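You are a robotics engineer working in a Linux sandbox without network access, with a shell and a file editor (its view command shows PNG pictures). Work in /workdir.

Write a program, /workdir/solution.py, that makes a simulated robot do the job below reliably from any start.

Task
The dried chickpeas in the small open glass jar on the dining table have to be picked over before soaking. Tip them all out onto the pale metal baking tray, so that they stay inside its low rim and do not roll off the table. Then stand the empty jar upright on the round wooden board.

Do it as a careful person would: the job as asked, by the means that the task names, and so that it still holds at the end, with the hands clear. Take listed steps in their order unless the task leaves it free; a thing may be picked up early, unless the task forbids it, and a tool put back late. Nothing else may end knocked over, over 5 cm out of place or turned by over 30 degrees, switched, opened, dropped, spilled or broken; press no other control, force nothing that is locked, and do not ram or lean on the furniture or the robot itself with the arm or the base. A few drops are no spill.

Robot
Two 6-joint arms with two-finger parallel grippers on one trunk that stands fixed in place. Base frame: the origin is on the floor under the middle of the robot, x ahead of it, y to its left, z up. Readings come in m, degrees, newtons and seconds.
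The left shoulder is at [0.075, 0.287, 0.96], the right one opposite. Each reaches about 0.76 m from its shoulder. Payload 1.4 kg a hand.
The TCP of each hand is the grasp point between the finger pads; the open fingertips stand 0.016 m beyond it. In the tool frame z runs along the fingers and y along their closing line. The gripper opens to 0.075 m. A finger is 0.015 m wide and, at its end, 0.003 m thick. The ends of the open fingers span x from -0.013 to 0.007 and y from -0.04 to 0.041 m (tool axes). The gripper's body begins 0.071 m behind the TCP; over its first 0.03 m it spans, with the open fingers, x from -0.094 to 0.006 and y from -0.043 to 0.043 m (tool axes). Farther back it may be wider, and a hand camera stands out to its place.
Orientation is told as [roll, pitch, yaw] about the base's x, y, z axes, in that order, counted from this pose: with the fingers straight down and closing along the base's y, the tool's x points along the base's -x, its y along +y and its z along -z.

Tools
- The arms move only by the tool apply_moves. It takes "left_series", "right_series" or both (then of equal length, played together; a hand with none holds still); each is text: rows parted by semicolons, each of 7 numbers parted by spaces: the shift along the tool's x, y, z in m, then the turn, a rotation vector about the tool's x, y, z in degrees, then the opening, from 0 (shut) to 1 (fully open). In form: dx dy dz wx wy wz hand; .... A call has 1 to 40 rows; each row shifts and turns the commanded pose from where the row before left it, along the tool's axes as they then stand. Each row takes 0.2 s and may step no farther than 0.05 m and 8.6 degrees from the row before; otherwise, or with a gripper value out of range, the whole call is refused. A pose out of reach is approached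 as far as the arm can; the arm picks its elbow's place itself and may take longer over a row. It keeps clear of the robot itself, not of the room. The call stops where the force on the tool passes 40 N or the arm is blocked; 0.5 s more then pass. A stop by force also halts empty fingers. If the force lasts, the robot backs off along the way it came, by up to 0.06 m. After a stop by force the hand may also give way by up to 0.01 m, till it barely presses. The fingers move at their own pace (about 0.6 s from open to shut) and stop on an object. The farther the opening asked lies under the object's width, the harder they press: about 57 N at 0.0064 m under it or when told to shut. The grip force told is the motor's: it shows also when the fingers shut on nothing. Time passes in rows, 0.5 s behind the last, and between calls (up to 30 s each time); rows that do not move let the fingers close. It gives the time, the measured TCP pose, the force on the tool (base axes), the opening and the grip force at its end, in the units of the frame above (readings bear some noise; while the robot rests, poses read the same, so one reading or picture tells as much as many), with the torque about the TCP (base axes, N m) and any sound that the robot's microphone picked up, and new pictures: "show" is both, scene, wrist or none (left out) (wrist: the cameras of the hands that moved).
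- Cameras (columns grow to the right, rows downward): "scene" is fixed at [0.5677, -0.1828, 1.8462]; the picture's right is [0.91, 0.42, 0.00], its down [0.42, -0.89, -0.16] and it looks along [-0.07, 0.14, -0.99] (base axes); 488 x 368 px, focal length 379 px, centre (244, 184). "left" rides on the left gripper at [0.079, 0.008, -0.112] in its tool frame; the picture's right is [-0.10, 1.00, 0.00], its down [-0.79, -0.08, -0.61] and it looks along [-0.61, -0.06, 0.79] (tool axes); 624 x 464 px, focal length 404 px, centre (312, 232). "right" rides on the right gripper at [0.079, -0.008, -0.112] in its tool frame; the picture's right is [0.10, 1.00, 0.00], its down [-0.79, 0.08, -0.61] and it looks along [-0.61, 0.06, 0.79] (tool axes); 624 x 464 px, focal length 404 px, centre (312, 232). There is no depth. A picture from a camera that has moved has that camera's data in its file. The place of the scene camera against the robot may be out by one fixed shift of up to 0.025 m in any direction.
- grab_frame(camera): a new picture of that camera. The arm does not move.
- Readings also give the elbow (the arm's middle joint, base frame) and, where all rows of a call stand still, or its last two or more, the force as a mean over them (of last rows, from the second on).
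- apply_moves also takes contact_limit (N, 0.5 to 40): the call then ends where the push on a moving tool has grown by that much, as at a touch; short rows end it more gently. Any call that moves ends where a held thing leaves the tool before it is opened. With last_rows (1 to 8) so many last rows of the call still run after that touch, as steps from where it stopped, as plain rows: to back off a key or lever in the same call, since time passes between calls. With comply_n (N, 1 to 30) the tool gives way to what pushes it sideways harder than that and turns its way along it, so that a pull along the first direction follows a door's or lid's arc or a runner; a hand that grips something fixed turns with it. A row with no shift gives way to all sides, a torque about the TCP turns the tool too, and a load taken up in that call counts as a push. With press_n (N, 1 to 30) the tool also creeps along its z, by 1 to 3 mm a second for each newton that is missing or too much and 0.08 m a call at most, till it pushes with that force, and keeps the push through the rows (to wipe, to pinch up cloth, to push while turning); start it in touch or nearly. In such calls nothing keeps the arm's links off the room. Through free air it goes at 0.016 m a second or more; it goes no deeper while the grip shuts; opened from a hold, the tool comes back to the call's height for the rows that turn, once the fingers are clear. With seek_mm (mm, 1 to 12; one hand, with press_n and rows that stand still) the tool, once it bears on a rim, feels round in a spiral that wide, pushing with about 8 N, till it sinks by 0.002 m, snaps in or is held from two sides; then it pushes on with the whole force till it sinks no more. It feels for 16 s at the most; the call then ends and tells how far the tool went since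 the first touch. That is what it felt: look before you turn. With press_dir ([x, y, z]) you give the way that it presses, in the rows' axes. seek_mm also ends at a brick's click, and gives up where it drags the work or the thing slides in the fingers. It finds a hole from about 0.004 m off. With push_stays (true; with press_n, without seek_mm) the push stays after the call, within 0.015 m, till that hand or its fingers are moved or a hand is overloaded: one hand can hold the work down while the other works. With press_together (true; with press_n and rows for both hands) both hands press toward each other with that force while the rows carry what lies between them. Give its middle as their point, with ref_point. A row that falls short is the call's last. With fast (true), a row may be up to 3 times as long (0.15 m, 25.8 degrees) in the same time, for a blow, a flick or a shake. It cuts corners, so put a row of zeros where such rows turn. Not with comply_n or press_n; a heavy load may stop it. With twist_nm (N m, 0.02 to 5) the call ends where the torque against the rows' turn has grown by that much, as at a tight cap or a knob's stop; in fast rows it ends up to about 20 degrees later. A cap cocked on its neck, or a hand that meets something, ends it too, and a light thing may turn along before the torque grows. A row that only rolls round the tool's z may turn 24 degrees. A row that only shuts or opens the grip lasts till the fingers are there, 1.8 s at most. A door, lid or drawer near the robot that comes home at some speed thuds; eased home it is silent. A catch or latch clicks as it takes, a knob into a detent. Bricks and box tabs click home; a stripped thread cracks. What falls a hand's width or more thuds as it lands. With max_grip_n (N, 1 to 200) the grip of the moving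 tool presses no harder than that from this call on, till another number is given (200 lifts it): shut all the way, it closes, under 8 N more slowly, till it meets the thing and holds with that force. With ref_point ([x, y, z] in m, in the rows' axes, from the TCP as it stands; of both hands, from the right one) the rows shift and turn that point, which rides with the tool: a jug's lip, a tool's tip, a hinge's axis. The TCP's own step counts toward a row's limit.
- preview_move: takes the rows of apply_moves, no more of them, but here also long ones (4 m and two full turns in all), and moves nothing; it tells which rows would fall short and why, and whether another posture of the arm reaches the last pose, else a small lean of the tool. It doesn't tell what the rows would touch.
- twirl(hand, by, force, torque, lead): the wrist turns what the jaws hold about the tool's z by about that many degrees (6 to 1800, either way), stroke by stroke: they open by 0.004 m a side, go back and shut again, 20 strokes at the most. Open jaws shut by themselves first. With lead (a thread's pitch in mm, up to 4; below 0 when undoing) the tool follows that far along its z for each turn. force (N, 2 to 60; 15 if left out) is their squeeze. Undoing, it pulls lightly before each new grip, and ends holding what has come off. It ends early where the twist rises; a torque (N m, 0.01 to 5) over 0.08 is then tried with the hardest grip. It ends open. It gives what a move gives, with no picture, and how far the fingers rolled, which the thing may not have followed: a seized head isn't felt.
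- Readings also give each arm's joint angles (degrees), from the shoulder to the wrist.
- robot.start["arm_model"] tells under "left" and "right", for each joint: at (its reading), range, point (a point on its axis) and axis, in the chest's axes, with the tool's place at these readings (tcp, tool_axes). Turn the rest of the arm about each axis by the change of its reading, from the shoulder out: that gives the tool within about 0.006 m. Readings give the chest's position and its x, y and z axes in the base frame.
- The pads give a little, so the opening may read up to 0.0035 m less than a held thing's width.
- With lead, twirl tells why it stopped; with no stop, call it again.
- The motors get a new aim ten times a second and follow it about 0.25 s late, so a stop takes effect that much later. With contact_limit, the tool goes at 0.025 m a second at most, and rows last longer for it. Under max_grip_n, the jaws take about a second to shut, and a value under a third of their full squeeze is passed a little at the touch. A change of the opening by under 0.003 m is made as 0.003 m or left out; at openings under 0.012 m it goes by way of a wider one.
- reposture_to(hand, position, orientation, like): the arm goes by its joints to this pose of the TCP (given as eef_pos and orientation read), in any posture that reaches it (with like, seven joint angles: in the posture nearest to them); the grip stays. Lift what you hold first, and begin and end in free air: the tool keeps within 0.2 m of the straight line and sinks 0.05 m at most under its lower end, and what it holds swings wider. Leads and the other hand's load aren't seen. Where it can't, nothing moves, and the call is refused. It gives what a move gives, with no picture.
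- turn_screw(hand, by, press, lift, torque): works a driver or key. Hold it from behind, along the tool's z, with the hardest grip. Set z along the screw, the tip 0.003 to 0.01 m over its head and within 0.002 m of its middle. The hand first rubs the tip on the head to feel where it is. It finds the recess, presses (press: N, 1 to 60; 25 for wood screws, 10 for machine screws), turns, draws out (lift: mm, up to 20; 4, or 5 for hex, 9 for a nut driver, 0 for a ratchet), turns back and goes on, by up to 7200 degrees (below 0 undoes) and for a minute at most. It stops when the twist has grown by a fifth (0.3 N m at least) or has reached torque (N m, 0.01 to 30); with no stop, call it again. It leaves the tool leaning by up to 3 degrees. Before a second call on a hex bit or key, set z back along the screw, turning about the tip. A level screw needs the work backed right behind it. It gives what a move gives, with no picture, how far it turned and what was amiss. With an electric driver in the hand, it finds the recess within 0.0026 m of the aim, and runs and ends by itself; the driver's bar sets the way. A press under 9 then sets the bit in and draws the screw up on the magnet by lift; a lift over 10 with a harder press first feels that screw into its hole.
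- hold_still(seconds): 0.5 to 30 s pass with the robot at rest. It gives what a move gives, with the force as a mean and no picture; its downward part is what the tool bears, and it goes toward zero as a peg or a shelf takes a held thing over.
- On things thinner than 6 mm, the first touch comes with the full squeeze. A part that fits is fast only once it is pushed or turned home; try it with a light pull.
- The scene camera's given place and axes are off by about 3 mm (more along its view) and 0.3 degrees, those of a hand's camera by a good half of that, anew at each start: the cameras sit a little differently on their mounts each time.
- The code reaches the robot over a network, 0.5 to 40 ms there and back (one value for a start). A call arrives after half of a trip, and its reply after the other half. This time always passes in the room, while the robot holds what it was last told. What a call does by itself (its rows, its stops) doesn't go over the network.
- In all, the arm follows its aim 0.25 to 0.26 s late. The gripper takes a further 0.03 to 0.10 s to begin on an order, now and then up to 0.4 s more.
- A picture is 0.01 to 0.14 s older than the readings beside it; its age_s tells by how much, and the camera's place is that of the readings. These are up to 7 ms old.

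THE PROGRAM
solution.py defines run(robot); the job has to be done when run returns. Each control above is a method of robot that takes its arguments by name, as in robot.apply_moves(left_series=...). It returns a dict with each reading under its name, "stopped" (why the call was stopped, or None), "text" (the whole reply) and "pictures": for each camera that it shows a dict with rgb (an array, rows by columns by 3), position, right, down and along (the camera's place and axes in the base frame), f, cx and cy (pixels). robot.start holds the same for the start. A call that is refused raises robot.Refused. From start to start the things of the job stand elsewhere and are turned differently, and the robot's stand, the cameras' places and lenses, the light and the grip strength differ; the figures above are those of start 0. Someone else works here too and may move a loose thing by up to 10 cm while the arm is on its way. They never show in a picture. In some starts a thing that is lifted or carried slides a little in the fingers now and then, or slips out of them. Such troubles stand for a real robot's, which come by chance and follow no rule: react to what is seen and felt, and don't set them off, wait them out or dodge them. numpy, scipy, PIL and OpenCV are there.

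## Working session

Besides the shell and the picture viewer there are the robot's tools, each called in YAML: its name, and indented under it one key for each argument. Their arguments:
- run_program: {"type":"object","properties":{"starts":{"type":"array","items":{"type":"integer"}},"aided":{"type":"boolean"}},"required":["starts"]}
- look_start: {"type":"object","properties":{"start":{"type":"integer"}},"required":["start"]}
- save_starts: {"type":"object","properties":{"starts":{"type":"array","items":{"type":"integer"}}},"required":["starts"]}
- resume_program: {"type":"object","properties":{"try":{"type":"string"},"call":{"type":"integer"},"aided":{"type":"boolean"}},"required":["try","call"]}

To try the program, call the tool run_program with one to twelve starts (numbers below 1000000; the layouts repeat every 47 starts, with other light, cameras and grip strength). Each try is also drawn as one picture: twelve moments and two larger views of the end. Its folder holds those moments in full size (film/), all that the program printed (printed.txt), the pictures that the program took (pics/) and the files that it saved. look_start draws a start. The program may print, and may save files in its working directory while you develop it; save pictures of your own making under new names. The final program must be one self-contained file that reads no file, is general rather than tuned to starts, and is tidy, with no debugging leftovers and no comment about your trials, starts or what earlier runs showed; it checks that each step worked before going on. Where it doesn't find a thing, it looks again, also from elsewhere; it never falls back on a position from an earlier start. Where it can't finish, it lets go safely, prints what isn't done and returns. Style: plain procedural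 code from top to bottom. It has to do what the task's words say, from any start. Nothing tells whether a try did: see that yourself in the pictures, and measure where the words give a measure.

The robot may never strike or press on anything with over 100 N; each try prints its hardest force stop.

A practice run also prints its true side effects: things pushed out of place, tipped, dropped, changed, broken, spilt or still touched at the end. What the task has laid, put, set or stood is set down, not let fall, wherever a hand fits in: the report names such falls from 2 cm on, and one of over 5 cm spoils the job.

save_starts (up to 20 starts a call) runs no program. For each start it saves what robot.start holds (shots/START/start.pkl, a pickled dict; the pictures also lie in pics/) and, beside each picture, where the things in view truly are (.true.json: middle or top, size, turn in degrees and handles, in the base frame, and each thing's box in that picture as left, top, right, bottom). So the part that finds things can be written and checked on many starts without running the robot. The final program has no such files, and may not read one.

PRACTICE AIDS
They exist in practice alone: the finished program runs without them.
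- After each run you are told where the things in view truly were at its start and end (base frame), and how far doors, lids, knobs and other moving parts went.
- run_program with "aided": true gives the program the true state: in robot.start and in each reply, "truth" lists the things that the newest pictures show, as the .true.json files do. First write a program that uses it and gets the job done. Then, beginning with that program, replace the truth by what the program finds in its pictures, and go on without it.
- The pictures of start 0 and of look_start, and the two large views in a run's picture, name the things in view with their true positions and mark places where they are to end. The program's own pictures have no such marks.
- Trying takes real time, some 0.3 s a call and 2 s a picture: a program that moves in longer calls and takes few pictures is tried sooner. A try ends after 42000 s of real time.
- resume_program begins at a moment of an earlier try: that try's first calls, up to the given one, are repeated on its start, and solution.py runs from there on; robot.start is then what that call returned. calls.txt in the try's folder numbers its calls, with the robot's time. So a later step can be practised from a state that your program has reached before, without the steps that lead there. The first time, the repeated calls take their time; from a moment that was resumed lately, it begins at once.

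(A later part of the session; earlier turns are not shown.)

run_program:
  starts: [564,566,569,573,576,580,585,589]
  aided: true

```text
start 564: the program ran to its end; ended at 333 s after 216 calls; force stops 0; side effects: none; picture: runs/045_start564/film.png
truly, at the start (base frame, m): jelly jar middle [0.523, -0.089, 0.8], turned -144.0 degrees; baking tray middle [0.742, -0.149, 0.764], turned 45.0 degrees; round serving board middle [0.509, 0.198, 0.763], turned 45.0 degrees; far table leaf middle [0.414, 0.399, 0.72], slid to 0.0 (shut 0.0, open 0.3)
truly, at the end (base frame, m): jelly jar middle [0.491, 0.201, 0.816], turned -119.0 degrees; baking tray middle [0.744, -0.149, 0.764], turned 45.0 degrees; round serving board middle [0.509, 0.198, 0.763], turned 45.0 degrees; wicker flower vase middle [0.506, 0.583, 0.919], turned 45.0 degrees
truly, parts that move: far table leaf slides from 0 (shut) to 300 (open) mm: 0 at the start, 0 to 0 on the way, 0 at the end
PROP tray 0.007 [ 0.5392 -0.1289  0.771 ] 8.1
Taking the job up again: the right arm was stopped: stopped in row 4 (right hand): the held thing left the too
Taking the job up again: the right arm was stopped: stopped in row 1 (right hand): the held thing left the too
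PROP tray 0.007 [ 0.5043 -0.2079  0.771 ] 8.5
Taking the job up again: a pose is out of the right arm's reach
PROP tray 0.007 [ 0.5212 -0.1471  0.771 ] 8.2
Taking the job up again: no jar lies where it was expected
Taking the job up again: the jar leans on a rim
Taking the job up again: the jar leans on a rim
Taking the job up again: the left arm was stopped: stopped in row 6 (left hand): the held thing left the tool;
PROP board 0.018 [0.4261 0.0477 0.771 ] 8.3
Taking the job up again: the jar leans on a rim
Done: the chickpeas lie on the tray and the empty jar stands on the board.

start 566: the program ran to its end; ended at 254 s after 194 calls; force stops 0; side effects: none; picture: runs/045_start566/film.png
truly, at the start (base frame, m): jelly jar middle [0.372, -0.043, 0.8], turned -115.0 degrees; baking tray middle [0.636, -0.113, 0.764], turned 45.0 degrees; round serving board middle [0.403, 0.233, 0.763], turned 45.0 degrees
truly, at the end (base frame, m): jelly jar middle [0.417, 0.214, 0.816], turned -62.0 degrees; baking tray middle [0.635, -0.112, 0.764], turned 45.0 degrees; round serving board middle [0.403, 0.233, 0.763], turned 45.0 degrees; wicker flower vase middle [0.4, 0.618, 0.919], turned 45.0 degrees
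truly, parts that move: near table leaf slides from 0 (shut) to 300 (open) mm: 0 at the start, 0 to 0 on the way, 0 at the end
PROP tray -0.024 [ 0.4884 -0.1242  0.771 ] 9.9
PROP tray -0.029 [ 0.4555 -0.1719  0.771 ] 9.7
Taking the job up again: the jar leans on a rim
Done: the chickpeas lie on the tray and the empty jar stands on the board.

start 569: the program ran to its end; ended at 238 s after 184 calls; force stops 0; side effects: none; picture: runs/045_start569/film.png
truly, at the start (base frame, m): jelly jar middle [0.359, 0.034, 0.8], turned -176.0 degrees; baking tray middle [0.707, -0.113, 0.764], turned 45.0 degrees; round serving board middle [0.474, 0.233, 0.763], turned 45.0 degrees; far table leaf middle [0.378, 0.435, 0.72], slid to 0.0 (shut 0.0, open 0.3)
truly, at the end (base frame, m): jelly jar middle [0.486, 0.217, 0.816], turned -151.0 degrees; baking tray middle [0.707, -0.113, 0.764], turned 45.0 degrees; round serving board middle [0.474, 0.233, 0.763], turned 45.0 degrees; wicker flower vase middle [0.471, 0.618, 0.919], turned 45.0 degrees
truly, parts that move: far table leaf slides from 0 (shut) to 300 (open) mm: 0 at the start, 0 to 0 on the way, 0 at the end
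PROP tray 0.014 [ 0.5154 -0.1167  0.771 ] 8.4
PROP tray -0.028 [ 0.5538 -0.1372  0.771 ] 8.1
Done: the chickpeas lie on the tray and the empty jar stands on the board.

start 573: the program ran to its end; ended at 169 s after 131 calls; force stops 0; side effects: empty jar is still touched; picture: runs/045_start573/film.png
truly, at the start (base frame, m): jelly jar middle [0.324, 0.055, 0.8], turned -144.0 degrees; baking tray middle [0.707, -0.113, 0.764], turned 45.0 degrees; round serving board middle [0.474, 0.233, 0.763], turned 45.0 degrees
truly, at the end (base frame, m): jelly jar middle [0.196, -0.276, 0.884], turned 137.0 degrees; baking tray middle [0.707, -0.113, 0.764], turned 45.0 degrees; round serving board middle [0.474, 0.233, 0.763], turned 45.0 degrees; wicker flower vase middle [0.471, 0.618, 0.919], turned 45.0 degrees; far table leaf middle [0.378, 0.435, 0.72], slid to 0.0 (shut 0.0, open 0.3)
truly, parts that move: far table leaf slides from 0 (shut) to 300 (open) mm: 0 at the start, 0 to 0 on the way, 0 at the end
 of reach
Taking the job up again: the right arm was stopped: out of reach
Taking the job up again: the right arm was stopped: out of reach
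Taking the job up again: the right arm was stopped: out of reach
Taking the job up again: the right arm was stopped: out of reach
Taking the job up again: the right arm was stopped: out of reach
Taking the job up again: the right arm was stopped: out of reach
Taking the job up again: the right arm was stopped: out of reach
Taking the job up again: the right arm was stopped: out of reach
Taking the job up again: the right arm was stopped: out of reach
Taking the job up again: the right arm was stopped: out of reach
Taking the job up again: the right arm was stopped: out of reach
Taking the job up again: the right arm was stopped: out of reach
Taking the job up again: the right arm was stopped: out of reach
Taking the job up again: the right arm was stopped: out of reach
Taking the job up again: the right arm was stopped: out of reach
Taking the job up again: the right arm was stopped: out of reach
Taking the job up again: the right arm was stopped: out of reach
Taking the job up again: the right arm was stopped: out of reach
Taking the job up again: the right arm was stopped: out of reach
Taking the job up again: the right arm was stopped: out of reach
Taking the job up again: the right arm was stopped: out of reach
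Taking the job up again: the right arm was stopped: out of reach
Taking the job up again: the right arm was stopped: out of reach
Taking the job up again: the right arm was stopped: out of reach
Taking the job up again: the right arm was stopped: out of reach
Taking the job up again: the right arm was stopped: out of reach
Taking the job up again: the right arm was stopped: out of reach
Taking the job up again: the right arm was stopped: out of reach
Taking the job up again: the right arm was stopped: out of reach
Taking the job up again: the right arm was stopped: out of reach
Taking the job up again: the right arm was stopped: out of reach
Taking the job up again: the right arm was stopped: out of reach
Taking the job up again: the right arm was stopped: out of reach
Taking the job up again: the right arm was stopped: out of reach
Taking the job up again: the right arm was stopped: out of reach
Taking the job up again: the right arm was stopped: out of reach
The hands could not be cleared: the right arm was stopped: out of reach
Not done: the jar has not been emptied onto the tray, nor stood on the board.

start 576: the program ran to its end; ended at 330 s after 238 calls; force stops 0; side effects: none; picture: runs/045_start576/film.png
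truly, at the start (base frame, m): jelly jar middle [0.514, 0.03, 0.8], turned -41.0 degrees; baking tray middle [0.672, -0.078, 0.764], turned 45.0 degrees; round serving board middle [0.438, 0.269, 0.763], turned 45.0 degrees
truly, at the end (base frame, m): jelly jar middle [0.453, 0.264, 0.816], turned -24.0 degrees; baking tray middle [0.672, -0.078, 0.764], turned 45.0 degrees; round serving board middle [0.438, 0.269, 0.763], turned 45.0 degrees; wicker flower vase middle [0.436, 0.654, 0.919], turned 45.0 degrees
truly, parts that move: near table leaf slides from 0 (shut) to 300 (open) mm: 0 at the start, 0 to 0 on the way, 0 at the end
PROP tray 0.023 [ 0.4917 -0.0444  0.771 ] 5.5
Taking the job up again: the jar gives way to the fingers
Taking the job up again: the jar leans on a rim
PROP tray -0.017 [ 0.5298 -0.0644  0.771 ] 8.3
Done: the chickpeas lie on the tray and the empty jar stands on the board.

start 580: the program ran to its end; ended at 670 s after 246 calls; force stops 0; side effects: empty jar broken; spilled 45 ml or g; something was spilt; picture: runs/045_start580/film.png
truly, at the start (base frame, m): jelly jar middle [0.385, 0.061, 0.8], turned -72.0 degrees; baking tray middle [0.742, -0.078, 0.764], turned 45.0 degrees; round serving board middle [0.509, 0.269, 0.763], turned 45.0 degrees; far table leaf middle [0.414, 0.47, 0.72], slid to 0.0 (shut 0.0, open 0.3)
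truly, at the end (base frame, m): jelly jar middle [228.293, 235.277, -59.988], turned -88.0 degrees; baking tray middle [0.742, -0.078, 0.764], turned 45.0 degrees; round serving board middle [0.509, 0.269, 0.763], turned 45.0 degrees; wicker flower vase middle [0.506, 0.653, 0.919], turned 45.0 degrees
truly, parts that move: far table leaf slides from 0 (shut) to 300 (open) mm: 0 at the start, 0 to 0 on the way, 0 at the end; near table leaf slides from 0 (shut) to 300 (open) mm: 0 at the start, 0 to 0 on the way, 0 at the end
18 [ 0.5125 -0.156   0.771 ] 8.1
Taking the job up again: no jar lies where it was expected
Taking the job up again: the jar is not where it was expected
Taking the job up again: the jar is not where it was expected
Taking the job up again: the jar is not where it was expected
Taking the job up again: no jar lies where it was expected
Taking the job up again: the jar is not where it was expected
Taking the job up again: the jar is not where it was expected
Taking the job up again: the jar is not where it was expected
Taking the job up again: the jar is not where it was expected
Taking the job up again: the jar is not where it was expected
Taking the job up again: the jar is not where it was expected
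Taking the job up again: no jar lies where it was expected
Taking the job up again: the jar is not where it was expected
Taking the job up again: the jar is not where it was expected
Taking the job up again: the jar is not where it was expected
Taking the job up again: the jar is not where it was expected
Taking the job up again: the jar is not where it was expected
Taking the job up again: the jar is not where it was expected
Taking the job up again: the jar is not where it was expected
Taking the job up again: the jar is not where it was expected
Taking the job up again: the jar is not where it was expected
Taking the job up again: no jar lies where it was expected
Taking the job up again: the jar is not where it was expected
Taking the job up again: the jar is not where it was expected
Taking the job up again: the jar is not where it was expected
Taking the job up again: the jar is not where it was expected
Taking the job up again: the jar is not where it was expected
Taking the job up again: the jar is not where it was expected
Taking the job up again: the jar is not where it was expected
Taking the job up again: the jar is not where it was expected
Taking the job up again: the jar is not where it was expected
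Taking the job up again: the jar is not where it was expected
Taking the job up again: no jar lies where it was expected
Taking the job up again: the jar is not where it was expected
Taking the job up again: the jar is not where it was expected
Taking the job up again: the jar leans on a rim
Taking the job up again: the jar is not where it was expected
Taking the job up again: the jar is not where it was expected
Taking the job up again: the jar is not where it was expected
Not done: the jar has not been emptied onto the tray, nor stood on the board.

start 585: the program ran to its end; ended at 419 s after 293 calls; force stops 0; side effects: none; picture: runs/045_start585/film.png
truly, at the start (base frame, m): jelly jar middle [0.356, 0.076, 0.8], turned 156.0 degrees; baking tray middle [0.707, -0.042, 0.764], turned 45.0 degrees; round serving board middle [0.474, 0.304, 0.763], turned 45.0 degrees
truly, at the end (base frame, m): jelly jar middle [0.498, 0.292, 0.816], turned -151.0 degrees; baking tray middle [0.707, -0.042, 0.764], turned 45.0 degrees; round serving board middle [0.474, 0.304, 0.763], turned 45.0 degrees; wicker flower vase middle [0.471, 0.689, 0.919], turned 45.0 degrees
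PROP tray 0.01 [ 0.5123 -0.0616  0.771 ] 8.1
Taking the job up again: the jar has slid to the fingertips
Taking the job up again: the jar has slid to the fingertips
PROP tray 0.006 [ 0.5236 -0.0552  0.771 ] 7.2
Taking the job up again: the jar is not where it was expected
PROP tray 0.006 [ 0.5239 -0.0551  0.771 ] 8.1
Taking the job up again: the right arm was stopped: stopped in row 4 (right hand): the held thing left the too
Taking the job up again: the right arm was stopped: stopped in row 1 (right hand): the held thing left the too
PROP tray 0.006 [ 0.5146 -0.0641  0.771 ] 7.1
Taking the job up again: the jar is not where it was expected
Taking the job up again: no jar lies where it was expected
Taking the job up again: the jar leans on a rim
Done: the chickpeas lie on the tray and the empty jar stands on the board.

start 589: the program ran to its end; ended at 294 s after 215 calls; force stops 0; side effects: none; picture: runs/045_start589/film.png
truly, at the start (base frame, m): jelly jar middle [0.383, -0.012, 0.8], turned 103.0 degrees; baking tray middle [0.707, -0.113, 0.764], turned 45.0 degrees; round serving board middle [0.474, 0.233, 0.763], turned 45.0 degrees
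truly, at the end (base frame, m): jelly jar middle [0.488, 0.246, 0.816], turned -169.0 degrees; baking tray middle [0.707, -0.113, 0.764], turned 45.0 degrees; round serving board middle [0.474, 0.233, 0.763], turned 45.0 degrees; wicker flower vase middle [0.471, 0.618, 0.919], turned 45.0 degrees
truly, parts that move: far table leaf slides from 0 (shut) to 300 (open) mm: 0 at the start, 0 to 0 on the way, 0 at the end
PROP tray -0.015 [ 0.5145 -0.1245  0.771 ] 8.5
PROP board 0.023 [0.3554 0.1325 0.771 ] 9.5
Taking the job up again: no jar lies where it was expected
Taking the job up again: the jar is not where it was expected
Taking the job up again: the jar is not where it was expected
Taking the job up again: the jar is not where it was expected
Done: the chickpeas lie on the tray and the empty jar stands on the board.
```

```bash
cd /workdir && cut -c1-200 runs/045_start573/trace.txt | head -170
```

```text
[1]  t 1.0 right x2 at [ 0.395  -0.2982  0.905 ] w 0.0751 gf 0 F [0.0, 0.1, -2.5]
[2]  t 4.1 right x13 at [ 0.1606 -0.4753  1.1065] w 0.0751 gf 0 F [1.5, 0.7, -3.1]
[3]  t 6.2 left x8 at [0.2574 0.3348 1.1124] w 0.0751 gf 0 F [0.8, -1.9, 3.6]
[4] grab_frame scene TRUE jar [0.324, 0.055, 0.8] tilt 0
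    board [0.4888 0.2207] yaw 0 score 1.00
    tray [ 0.7199 -0.1227] yaw 45 score 0.93
    pea guesses [array([0.34, 0.05])]
    guess [0.34 0.05] [0. 0. 1.]
    carry 7.3 ('right', 70.0, array([ 0.5583, -0.133 ,  0.771 ]))
PROP tray -0.028 [ 0.5583 -0.133   0.771 ] 7.3
 == PICK right 70.0 [0.34 0.05]
[5]  t 13.4 right x28 at [0.3205 0.0244 0.9318] w 0.0751 gf 0 F [-1.1, -1.9, -0.4]
[6] grab_frame right TRUE jar [0.324, 0.055, 0.8] tilt 0
   ring [0.3231 0.0519 0.843 ] axis [ 0.04 -0.01  1.  ] sup 1.00
    sight [0.326  0.0514 0.843 ] off [  5.5  27.  -88.8]
[7]  t 15.7 right x6 at [0.3229 0.0445 0.8768] w 0.0751 gf 0 F [0.8, -0.7, 2.5]
[8] grab_frame right TRUE jar [0.324, 0.055, 0.8] tilt 0
   ring [0.3233 0.053  0.8432] axis [ 0.04 -0.01  1.  ] sup 1.00
    sight [0.3244 0.0527 0.8432] off [  1.5   8.2 -33.6]
[9]  t 16.6 right x1 at [0.3209 0.0459 0.8742] w 0.0751 gf 0 F [-0.7, -0.6, 1.0]
[10] grab_frame right TRUE jar [0.324, 0.055, 0.8] tilt 0
   ring [0.323  0.0527 0.8434] axis [ 0.04 -0.01  1.  ] sup 1.00
    sight [0.3242 0.0524 0.8435] off [  3.3   6.5 -30.7]
[11]  t 17.6 right x1 at [0.3186 0.0461 0.8731] w 0.0751 gf 0 F [-1.1, -2.0, 1.0]
[12] grab_frame right TRUE jar [0.324, 0.055, 0.8] tilt 0
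   ring [0.323  0.0523 0.8438] axis [ 0.04 -0.01  1.  ] sup 1.00
    sight [0.3241 0.0521 0.8439] off [  5.5   6.  -29.2]
[13]  t 19.1 right x4 at [0.3225 0.0524 0.8435] w 0.0751 gf 0 F [0.2, 1.0, 2.1]
[14] grab_frame right TRUE jar [0.324, 0.055, 0.8] tilt 0
   ring [0.324  0.0521 0.844 ] axis [ 0.04 -0.01  1.  ] sup 0.88
[15]  t 20.7 right x4 at [0.3227 0.0518 0.8427] w 0.0596 gf 21 F [-1.1, -1.0, 2.0]
[16]  t 21.4 right x1 at [0.3232 0.0515 0.8424] w 0.0599 gf 11 F [-0.1, -0.8, 7.4]
[17]  t 22.5 right x2 at [0.3227 0.0513 0.8439] w 0.0573 gf 51 F [-1.0, -1.8, 6.8]
[18]  t 23.2 right x1 at [0.3227 0.0513 0.844 ] w 0.0570 gf 51 F [-0.6, -0.2, 7.1]
[19]  t 24.5 right x4 at [0.317  0.0444 0.8616] w 0.0559 gf 44 F [-0.2, -1.1, -5.2]
[20]  t 25.2 right x1 at [0.324  0.0524 0.8841] w 0.0559 gf 43 F [-4.6, -3.7, -4.3]
[21] grab_frame right TRUE jar [0.324, 0.057, 0.838] tilt 1
   ring [0.3256 0.0543 0.8825] axis [ 0.04 -0.    1.  ] sup 0.88
   HELD mouth [-1.8 -0.1  2.3] depth -1.5 pitch 70 tilt 3 true-read [1. 3. 0.]
[22]  t 28.5 right x13 at [ 0.5543 -0.1328  0.9166] w 0.0559 gf 43 F [-10.4, -3.5, -4.4]
[23]  t 29.6 right x3 at [ 0.5553 -0.1324  0.8801] w 0.0559 gf 43 F [0.1, 0.8, -0.1]
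[24]  t 30.5 right x2 at [ 0.5569 -0.1323  0.8761] w 0.0559 gf 44 F [0.1, 0.0, -0.8]
[25]  t 31.4 right x2 at [ 0.5579 -0.1316  0.871 ] w 0.0559 gf 44 F [1.1, -0.5, 0.2]
[26]  t 32.5 right x2 at [ 0.557  -0.1313  0.8618] w 0.0559 gf 43 F [-9.2, -2.3, -2.1]
[27]  t 33.5 right x2 at [ 0.5583 -0.132   0.8582] w 0.0555 gf 42 F [-1.9, 0.1, 0.0]
[28]  t 34.4 right x2 at [ 0.5604 -0.1316  0.8547] w 0.0555 gf 43 F [0.1, -0.3, 0.8]
[29]  t 35.3 right x2 at [ 0.562  -0.132   0.8489] w 0.0555 gf 43 F [0.4, 0.0, 0.1]
[30]  t 36.2 right x2 at [ 0.5617 -0.1319  0.8482] w 0.0555 gf 44 F [2.8, 0.3, 2.8]
[31]  t 37.1 right x2 at [ 0.562  -0.1316  0.8477] w 0.0555 gf 44 F [6.9, 2.7, 6.6]
[32]  t 37.8 right x1 at [ 0.5621 -0.1318  0.8482] w 0.0555 gf 43 F [1.9, 0.2, 2.3]
[33]  t 40.8 right x9 at [ 0.5628 -0.1304  0.8441] w 0.0747 gf 0 F [-0.2, 0.8, 0.7]
[34]  t 42.5 right x6 at [ 0.532  -0.144   0.9149] w 0.0747 gf 0 F [1.0, 0.5, -2.9]
[35]  t 47.6 right x23 at [ 0.1636 -0.4741  1.1077] w 0.0747 gf 0 F [2.2, -0.4, 0.3]
[36] grab_frame scene TRUE jar [0.565, -0.13, 0.804] tilt 0
    board [0.489  0.2206] yaw 0 score 1.00
    tray [ 0.7198 -0.1228] yaw 45 score 0.91
    pea guesses [array([ 0.572, -0.13 ]), array([0.436, 0.106])]
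    changed guesses [(array([ 0.5783, -0.137 ]), array([0., 0., 1.])), (array([ 0.5843, -0.143 ]), array([ 0.7071, -0.7071,  0.    ]))]
    guess [ 0.5783 -0.137 ] [0. 0. 1.]
 == PICK right 152.0 [ 0.5783 -0.137 ]
[37]  t 55.9 right x24 at [ 0.583  -0.1387  0.9355] w 0.0747 gf 0 F [0.8, 0.7, -0.5]
[38] grab_frame right TRUE jar [0.565, -0.13, 0.804] tilt 0
   ring [ 0.5702 -0.1351  0.8485] axis [ 0.02 -0.03  1.  ] sup 0.99
    sight [ 0.5715 -0.1371  0.8483] off [-11.5   1.6 -87.2]
[39]  t 58.1 right x6 at [ 0.574  -0.1404  0.8821] w 0.0747 gf 0 F [0.4, -0.7, 1.6]
[40] grab_frame right TRUE jar [0.565, -0.13, 0.804] tilt 0
   ring [ 0.5687 -0.1336  0.847 ] axis [ 0.   -0.02  1.  ] sup 1.00
    sight [ 0.569  -0.1343  0.8468] off [ -5.    6.1 -35.3]
[41]  t 59.2 right x1 at [ 0.5711 -0.1372  0.8768] w 0.0747 gf 0 F [0.8, 1.9, 0.5]
[42] grab_frame right TRUE jar [0.565, -0.13, 0.804] tilt 0
   ring [ 0.5686 -0.1334  0.8483] axis [ 0.   -0.04  1.  ] sup 0.99
    sight [ 0.5688 -0.1342  0.8482] off [ -2.3   3.  -28.6]
[43]  t 60.8 right x4 at [ 0.5694 -0.1371  0.8447] w 0.0747 gf 0 F [3.0, 2.2, 0.2]
[44] grab_frame right TRUE jar [0.565, -0.13, 0.804] tilt 0
   ring [ 0.5684 -0.1338  0.8485] axis [ 0.01 -0.06  1.  ] sup 0.99
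[45]  t 62.5 right x4 at [ 0.5687 -0.1383  0.8419] w 0.0599 gf 20 F [4.2, 5.3, -0.8]
[46]  t 63.2 right x1 at [ 0.5684 -0.1376  0.8413] w 0.0599 gf 11 F [-4.9, -4.7, 4.1]
[47]  t 64.4 right x2 at [ 0.5706 -0.1368  0.8454] w 0.0555 gf 52 F [5.1, 8.5, 2.0]
[48]  t 65.1 right x1 at [ 0.5706 -0.137   0.8451] w 0.0555 gf 52 F [2.2, 3.9, 2.8]
[49]  t 66.4 right x4 at [ 0.5643 -0.1393  0.8552] w 0.0555 gf 52 F [-0.1, -0.3, -4.2]
[50]  t 67.1 right x1 at [ 0.5709 -0.1357  0.8826] w 0.0555 gf 51 F [0.1, 0.8, -4.7]
[51] grab_frame right TRUE jar [0.566, -0.128, 0.84] tilt 3
   ring [ 0.5715 -0.1354  0.8856] axis [ 0.04 -0.1   0.99] sup 0.94
   HELD mouth [ 2.6 -0.7 -1.4] depth 2.9 pitch 156 tilt 6 true-read [-3.  3. -1.]
   spot [ 0.664 -0.158] 2.5 152.5 True
[52]  t 69.5 right x4 at [ 0.6225 -0.1648  0.8924] w 0.0555 gf 53 F [-9.1, -7.4, -0.6]
[53] grab_frame scene TRUE jar [0.62, -0.157, 0.851] tilt 2
    tray [ 0.7202 -0.123 ] yaw 45 score 0.83
[54] grab_frame right TRUE jar [0.62, -0.157, 0.851] tilt 2
   ring [ 0.6229 -0.1646  0.8955] axis [-0.03 -0.08  1.  ] sup 0.96
   HELD mouth [ 2.8 -0.7 -1.4] depth 3.1 pitch 156 tilt 4 true-read [-4.  4.  0.]
[55]  t 71.7 right x4 at [ 0.6233 -0.1691  0.8791] w 0.0555 gf 52 F [10.0, 9.4, -4.0]
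[56]  t 73.0 right x4 at [ 0.625  -0.1718  0.887 ] w 0.0555 gf 52 F [5.0, 3.8, -3.9]
[57]  t 74.3 right x4 at [ 0.6221 -0.1772  0.8802] w 0.0555 gf 52 F [8.2, 4.7, -2.4]
[58]  t 75.7 right x4 at [ 0.6272 -0.1787  0.8699] w 0.0555 gf 52 F [-6.1, -2.3, -3.1]
[59]  t 77.4 right x4 at [ 0.6491 -0.1617  0.8758] w 0.0000 gf 37 F [-4.3, -2.4, -0.4] STOPPED stopped in row 4 (right hand): the held thing left the tool; the commanded pose is now the measured one
Taking the job up again: the right arm was stopped: stopped in row 4 (right hand): the held thing left the tool; the commanded pose is now the measured one
[60]  t 78.5 right x3 at [ 0.6471 -0.163   0.8971] w 0.0000 gf 37 F [-0.6, -0.5, -1.9]
[61]  t 79.8 right x1 at [ 0.6475 -0.1628  0.9015] w 0.0747 gf 0 F [3.3, 3.1, -0.6]
[62]  t 80.8 right x2 at [ 0.6507 -0.1611  0.9407] w 0.0747 gf 0 F [6.1, 2.9, 1.5]
[63]  t 86.9 right x28 at [ 0.1599 -0.4761  1.1069] w 0.0747 gf 0 F [0.8, 1.7, -3.2]
[64] grab_frame scene TRUE jar [0.695, -0.143, 0.804] tilt 0
    board [0.4889 0.2208] yaw 0 score 1.00
    tray [ 0.7199 -0.1228] yaw 45 score 0.93
    pea guesses [array([0.576, 0.126]), array([ 0.708, -0.15 ]), array([0.608, 0.266])]
    changed guesses [(array([ 0.7081, -0.1507]), array([0., 0., 1.])), (array([ 0.6991, -0.1567]), array([0.9239, 0.3827, 0.    ]))]
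    guess [ 0.7081 -0.1507] [0. 0. 1.]
    carry 0.8 ('right', 40.0, array([ 0.416, -0.006,  0.755]))
 == PICK right 40.0 [ 0.7081 -0.1507]
[65]  t 95.9 right x27 at [ 0.6616 -0.1629  0.9225] w 0.0747 gf 0 F [-9.7, -2.5, -1.1]
[66] grab_frame right TRUE jar [0.695, -0.143, 0.804] tilt 0
   ring [ 0.6988 -0.141   0.8421] axis [ 0.02 -0.04  1.  ] sup 0.78
    sight [ 0.7001 -0.1433  0.8421] off [ 38.5  19.6 -80.4]
[67]  t 98.2 right x7 at [ 0.684  -0.1508  0.8666] w 0.0747 gf 0 F [-9.9, -3.5, -0.7]
[68] grab_frame right TRUE jar [0.695, -0.143, 0.804] tilt 0
   ring [ 0.7005 -0.1407  0.8434] axis [ 0.03 -0.04  1.  ] sup 0.76
    sight [ 0.701  -0.1415  0.8434] off [ 17.    9.3 -23.2]
[69]  t 99.2 right x1 at [ 0.6858 -0.1466  0.8674] w 0.0747 gf 0 F [-5.0, -1.8, 0.9]
[70] grab_frame right TRUE jar [0.695, -0.143, 0.804] tilt 0
   ring [ 0.7006 -0.1404  0.8432] axis [ 0.03 -0.04  1.  ] sup 0.75
    sight [ 0.7012 -0.1413  0.8434] off [ 15.4   5.3 -24. ]
[71]  t 100.9 right x5 at [ 0.7051 -0.1386  0.8416] w 0.0747 gf 0 F [-9.5, -3.5, 0.7]
[72] grab_frame right TRUE jar [0.695, -0.143, 0.804] tilt 0
   ring [ 0.7025 -0.14    0.8422] axis [-0.01 -0.04  1.  ] sup 0.68
[73]  t 101.8 right x1 at [ 0.7058 -0.1385  0.841 ] w 0.0747 gf 0 F [-2.7, -1.7, -0.1]
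[74] grab_frame right TRUE jar [0.695, -0.143, 0.804] tilt 0
   ring [ 0.8904 -0.0946  0.8176] axis [0.1  0.04 0.99] sup 0.67
Taking the job up again: the jar gives way to the fingers
[75]  t 103.5 right x5 at [ 0.7048 -0.1388  0.8922] w 0.0747 gf 0 F [-6.9, -1.6, -2.0]
[76]  t 110.3 right x31 at [ 0.1597 -0.4736  1.1075] w 0.0747 gf 0 F [1.2, -1.3, 1.7]
[77] grab_frame scene TRUE jar [0.695, -0.143, 0.804] tilt 0
    board [0.489  0.2207] yaw 0 score 1.00
    tray [ 0.7199 -0.1227] yaw 45 score 0.93
    carry 0.9 ('right', 40.0, array([ 0.416, -0.006,  0.755]))
 == PICK right 40.0 [ 0.7012 -0.1413]
[78]  t 117.2 right x27 at [ 0.6501 -0.1544  0.9212] w 0.0747 gf 0 F [-5.7, -0.9, 0.7]
[79] grab_frame right TRUE jar [0.695, -0.143, 0.804] tilt 0
   ring [ 0.6987 -0.1414  0.8417] axis [ 0.02 -0.04  1.  ] sup 0.78
    sight [ 0.7002 -0.1437  0.8423] off [ 50.1  10.7 -78.9]
[80]  t 119.5 right x7 at [ 0.6849 -0.1475  0.8664] w 0.0747 gf 0 F [-14.2, -2.3, 0.4]
[81] grab_frame right TRUE jar [0.695, -0.143, 0.804] tilt 0
   ring [ 0.7022 -0.1438  0.8429] axis [ 0.03 -0.04  1.  ] sup 0.74
    sight [ 0.7028 -0.1446  0.8432] off [ 17.9   2.9 -23.2]
[82]  t 121.2 right x5 at [ 0.7092 -0.1426  0.8434] w 0.0747 gf 0 F [-9.8, -0.8, 1.1]
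[83] grab_frame right TRUE jar [0.695, -0.143, 0.804] tilt 0
   ring [ 0.7045 -0.1438  0.8436] axis [ 0.09 -0.02  1.  ] sup 0.57
[84]  t 122.1 right x1 at [ 0.7084 -0.1426  0.842 ] w 0.0747 gf 0 F [-8.0, -1.1, -0.6]
[85] grab_frame right TRUE jar [0.695, -0.143, 0.804] tilt 0
   ring [ 0.7072 -0.144   0.8434] axis [ 0.09 -0.03  1.  ] sup 0.61
[86]  t 123.6 right x4 at [ 0.7083 -0.143   0.8386] w 0.0588 gf 0 F [-0.5, -0.4, -0.9]
[87]  t 124.3 right x1 at [ 0.7093 -0.1428  0.8381] w 0.0588 gf 0 F [1.8, 1.1, 1.7]
[88]  t 126.3 right x2 at [ 0.7107 -0.1429  0.8374] w 0.0536 gf 52 F [-1.0, 0.7, 0.9]
[89]  t 127.1 right x1 at [ 0.7107 -0.1429  0.8374] w 0.0536 gf 51 F [-0.6, 0.3, 0.7]
[90]  t 128.4 right x4 at [ 0.6996 -0.1454  0.8485] w 0.0536 gf 52 F [-13.5, -2.5, -3.3]
[91]  t 129.3 right x1 at [ 0.711  -0.1423  0.8753] w 0.0536 gf 52 F [-11.4, -2.8, -3.5]
[92] grab_frame right TRUE jar [0.696, -0.144, 0.841] tilt 1
   ring [ 1.0191 -0.0095  0.8782] axis [ 0.04 -0.05  1.  ] sup 0.86
   HELD mouth [-218.5   55.6  248.4] depth 10.3 pitch 40 tilt 3 true-read [-321. -136.    8.]
[93]  t 138.0 right x40 at [ 0.2857 -0.2855  0.9236] w 0.0536 gf 53 F [2.6, 1.9, -1.0]
[94]  t 140.3 right x11 at [ 0.2075 -0.2671  0.9284] w 0.0536 gf 52 F [-0.1, 0.8, -4.4]
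Taking the job up again: the right arm was stopped: out of reach
[95]  t 141.1 right x5 at [ 0.2078 -0.2669  0.9289] w 0.0536 gf 52 F [0.8, 3.4, -2.8]
Taking the job up again: the right arm was stopped: out of reach
[96]  t 141.8 right x4 at [ 0.2078 -0.2668  0.9289] w 0.0536 gf 52 F [-0.4, 0.9, -4.3]
Taking the job up again: the right arm was stopped: out of reach
[97]  t 142.6 right x5 at [ 0.2078 -0.2668  0.929 ] w 0.0536 gf 51 F [-0.5, 1.4, -3.6]
Taking the job up again: the right arm was stopped: out of reach
[98]  t 143.7 right x5 at [ 0.2056 -0.2654  0.9201] w 0.0536 gf 52 F [0.4, 0.8, 0.8]
Taking the job up again: the right arm was stopped: out of reach
[99]  t 144.5 right x4 at [ 0.2049 -0.2648  0.9188] w 0.0536 gf 52 F [0.1, -1.5, 0.3]
```

```bash
cd /workdir && cut -c1-200 runs/045_start580/trace.txt | head -120
```

```text
[1]  t 4.9 right x21 at [ 0.1603 -0.4745  1.111 ] w 0.0749 gf 0 F [1.6, -0.9, 4.0]
[2]  t 7.0 left x8 at [0.2544 0.3331 1.1114] w 0.0749 gf 0 F [0.0, 1.0, -0.1]
[3] grab_frame scene TRUE jar [0.385, 0.061, 0.8] tilt 0
    board [0.5102 0.2603] yaw 0 score 1.00
    tray [ 0.7414 -0.0841] yaw 45 score 0.94
    pea guesses [array([0.384, 0.054])]
    guess [0.384 0.054] [0. 0. 1.]
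    carry 8.1 ('right', 70.0, array([ 0.5125, -0.156 ,  0.771 ]))
PROP tray 0.018 [ 0.5125 -0.156   0.771 ] 8.1
 == PICK right 70.0 [0.384 0.054]
[4]  t 14.0 right x27 at [0.3614 0.0312 0.9332] w 0.0749 gf 0 F [-5.7, -7.0, -2.3]
[5] grab_frame right TRUE jar [0.385, 0.061, 0.8] tilt 0
   ring [0.383  0.0773 0.851 ] axis [-0.   -0.06  1.  ] sup 1.00
    sight [0.3827 0.0735 0.849 ] off [ 21.3  42.3 -84.2]
[6]  t 16.5 right x7 at [0.3779 0.0623 0.8784] w 0.0749 gf 0 F [-0.7, -1.6, 0.8]
[7] grab_frame right TRUE jar [0.385, 0.061, 0.8] tilt 0
   ring [0.3813 0.0755 0.8499] axis [-0.01 -0.06  1.  ] sup 1.00
    sight [0.3812 0.074  0.8492] off [  3.3  11.7 -29.2]
[8]  t 17.5 right x1 at [0.3762 0.0666 0.8788] w 0.0749 gf 0 F [0.1, 0.4, 1.3]
[9] grab_frame right TRUE jar [0.385, 0.061, 0.8] tilt 0
   ring [0.3817 0.0755 0.8498] axis [-0.01 -0.06  1.  ] sup 1.00
    sight [0.3816 0.0739 0.8493] off [  5.4   7.3 -29.5]
[10]  t 19.1 right x4 at [0.3813 0.0741 0.8476] w 0.0749 gf 0 F [-3.2, -4.0, 0.2]
[11] grab_frame right TRUE jar [0.385, 0.061, 0.8] tilt 0
   ring [0.3815 0.0735 0.849 ] axis [-0.01 -0.06  1.  ] sup 0.89
[12]  t 20.7 right x4 at [0.3834 0.0772 0.8485] w 0.0581 gf 0 F [-3.6, -4.4, 0.1]
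[13]  t 21.5 right x1 at [0.385  0.0784 0.8457] w 0.0581 gf 0 F [-0.6, 0.6, 2.3]
[14]  t 22.4 right x2 at [0.3859 0.0827 0.848 ] w 0.0533 gf 54 F [-1.6, -1.7, 1.8]
[15]  t 23.2 right x1 at [0.3864 0.0824 0.848 ] w 0.0533 gf 54 F [-0.6, -1.0, 2.7]
[16]  t 24.5 right x4 at [0.3844 0.0806 0.8784] w 0.0533 gf 55 F [-5.4, -6.5, -2.7]
[17]  t 25.2 right x1 at [0.3853 0.0819 0.8793] w 0.0533 gf 55 F [-1.0, -1.5, -3.5]
[18] grab_frame right TRUE jar [0.382, 0.063, 0.832] tilt 4
   ring [0.3797 0.0767 0.8812] axis [ 0.01 -0.    1.  ] sup 0.81
   HELD mouth [ 6.4  0.7 -4.6] depth 1.8 pitch 68 tilt 2 true-read [  4. -15.  -4.]
[19]  t 28.6 right x13 at [ 0.5208 -0.1526  0.887 ] w 0.0533 gf 54 F [11.5, 2.2, -1.2]
[20]  t 29.7 right x3 at [ 0.5188 -0.154   0.8783] w 0.0533 gf 55 F [9.5, 3.3, -1.3]
[21]  t 30.6 right x2 at [ 0.519  -0.1543  0.8732] w 0.0533 gf 54 F [4.7, 1.9, -1.8]
[22]  t 31.5 right x2 at [ 0.5192 -0.1543  0.8702] w 0.0533 gf 54 F [4.0, 1.1, -2.0]
[23]  t 32.5 right x2 at [ 0.5213 -0.1537  0.8675] w 0.0533 gf 54 F [3.1, 1.3, -1.5]
[24]  t 33.5 right x2 at [ 0.523  -0.1532  0.8654] w 0.0533 gf 55 F [7.6, 3.0, 1.7]
[25]  t 34.4 right x2 at [ 0.5256 -0.1518  0.8647] w 0.0533 gf 54 F [4.8, 2.3, 3.2]
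[26]  t 35.9 right x2 at [ 0.5281 -0.1504  0.8642] w 0.0509 gf 55 F [3.6, 1.6, 4.5]
[27]  t 36.6 right x1 at [ 0.528  -0.1504  0.8646] w 0.0509 gf 54 F [2.3, 1.0, 0.9]
[28]  t 40.1 right x9 at [ 0.5282 -0.1497  0.8651] w 0.0749 gf 0 F [0.4, 0.3, 0.2]
[29]  t 41.9 right x6 at [ 0.4877 -0.167   0.9352] w 0.0749 gf 0 F [3.0, 0.8, -1.2]
[30]  t 45.6 right x16 at [ 0.1604 -0.4743  1.1059] w 0.0749 gf 0 F [1.6, 1.3, -3.7]
[31] grab_frame scene TRUE jar [228.293, 235.277, -59.988] tilt 74
    board [0.5101 0.2602] yaw 0 score 1.00
    tray [ 0.7414 -0.0841] yaw 45 score 0.94
    pea guesses [array([0.576, 0.15 ]), array([0.632, 0.302]), array([0.46 , 0.146])]
    changed guesses [(array([0.3825, 0.074 ]), array([-0.7071,  0.7071,  0.    ]))]
    guess [0.3825 0.074 ] [-0.7071  0.7071  0.    ]
    lying grip 8.0 ('left', 150.0)
 == PICK left 150.0 [0.3825 0.074 ]
[32]  t 51.2 left x10 at [0.3114 0.1463 0.8872] w 0.0749 gf 0 F [0.5, 0.8, 2.4]
[33] grab_frame left TRUE jar [228.293, 235.277, -59.988] tilt 74
    lying 0.30 [0.4167 0.0491 0.8207] heading 139 rise -2
    lying 0.28 [0.4041 0.0604 0.8213] heading -42 rise 3
Taking the job up again: no jar lies where it was expected
[34]  t 54.7 left x2 at [0.3072 0.1483 0.9023] w 0.0749 gf 0 F [3.2, -1.9, -1.1]
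[35]  t 56.8 left x8 at [0.2577 0.3305 1.1072] w 0.0749 gf 0 F [0.4, -1.8, -4.1]
[36] grab_frame scene TRUE jar [228.293, 235.277, -59.988] tilt 74
    board [0.5101 0.2603] yaw 0 score 1.00
    tray [ 0.7413 -0.0841] yaw 45 score 0.94
    pea guesses [array([0.584, 0.158]), array([0.632, 0.298]), array([0.46 , 0.146])]
    changed guesses [(array([0.3885, 0.065 ]), array([ 0.5  , -0.866,  0.   ]))]
    guess [ 0.5125 -0.156 ] [0. 0. 1.]
 == PICK right 152.0 [ 0.5125 -0.156 ]
[37]  t 65.2 right x25 at [ 0.5123 -0.1609  0.9298] w 0.0749 gf 0 F [-5.2, -5.7, 1.1]
[38] grab_frame right TRUE jar [228.293, 235.277, -59.988] tilt 74
   ring None
[39] grab_frame right TRUE jar [228.293, 235.277, -59.988] tilt 74
   ring None
   ring None
   ring None
   ring None
   ring None
   ring None
Taking the job up again: the jar is not where it was expected
[40]  t 68.2 right x2 at [ 0.512  -0.161   0.9399] w 0.0749 gf 0 F [1.9, 2.6, -1.8]
[41]  t 76.7 right x40 at [ 0.1608 -0.4755  1.1109] w 0.0749 gf 0 F [0.9, 0.8, 2.2]
[42] grab_frame scene TRUE jar [228.293, 235.277, -59.988] tilt 74
    board [0.5101 0.2603] yaw 0 score 1.00
    tray [ 0.7414 -0.0842] yaw 45 score 0.94
    pea guesses [array([0.576, 0.15 ]), array([0.632, 0.298]), array([0.46 , 0.146])]
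    changed guesses [(array([0.3825, 0.074 ]), array([-0.7071,  0.7071,  0.    ]))]
    guess [0.576 0.15 ] [0. 0. 1.]
    carry 5.5 ('left', 60.0, array([0.448, 0.026, 0.755]))
 == PICK left 60.0 [0.576 0.15 ]
[43]  t 83.6 left x16 at [0.54   0.1582 0.9431] w 0.0749 gf 0 F [1.1, 0.0, 0.6]
[44] grab_frame left TRUE jar [228.293, 235.277, -59.988] tilt 74
   ring None
[45] grab_frame left TRUE jar [228.293, 235.277, -59.988] tilt 74
   ring None
   ring None
   ring None
   ring None
   ring None
   ring None
Taking the job up again: the jar is not where it was expected
[46]  t 88.3 left x13 at [0.257 0.334 1.11 ] w 0.0749 gf 0 F [0.3, -2.4, -1.8]
[47] grab_frame scene TRUE jar [228.293, 235.277, -59.988] tilt 74
    board [0.5101 0.2604] yaw 0 score 1.00
    tray [ 0.7414 -0.084 ] yaw 45 score 0.94
    pea guesses [array([0.584, 0.158]), array([0.632, 0.302]), array([0.46 , 0.146])]
    changed guesses [(array([0.3885, 0.065 ]), array([ 0.5  , -0.866,  0.   ]))]
    guess [0.632 0.302] [0. 0. 1.]
    carry 4.9 ('left', 60.0, array([0.448, 0.026, 0.755]))
 == PICK left 60.0 [0.632 0.302]
[48]  t 95.5 left x19 at [0.5943 0.3038 0.9446] w 0.0749 gf 0 F [-13.7, 0.9, -3.9]
[49] grab_frame left TRUE jar [228.293, 235.277, -59.988] tilt 74
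   ring None
[50] grab_frame left TRUE jar [228.293, 235.277, -59.988] tilt 74
   ring None
   ring None
   ring None
   ring None
   ring None
   ring None
Taking the job up again: the jar is not where it was expected
```

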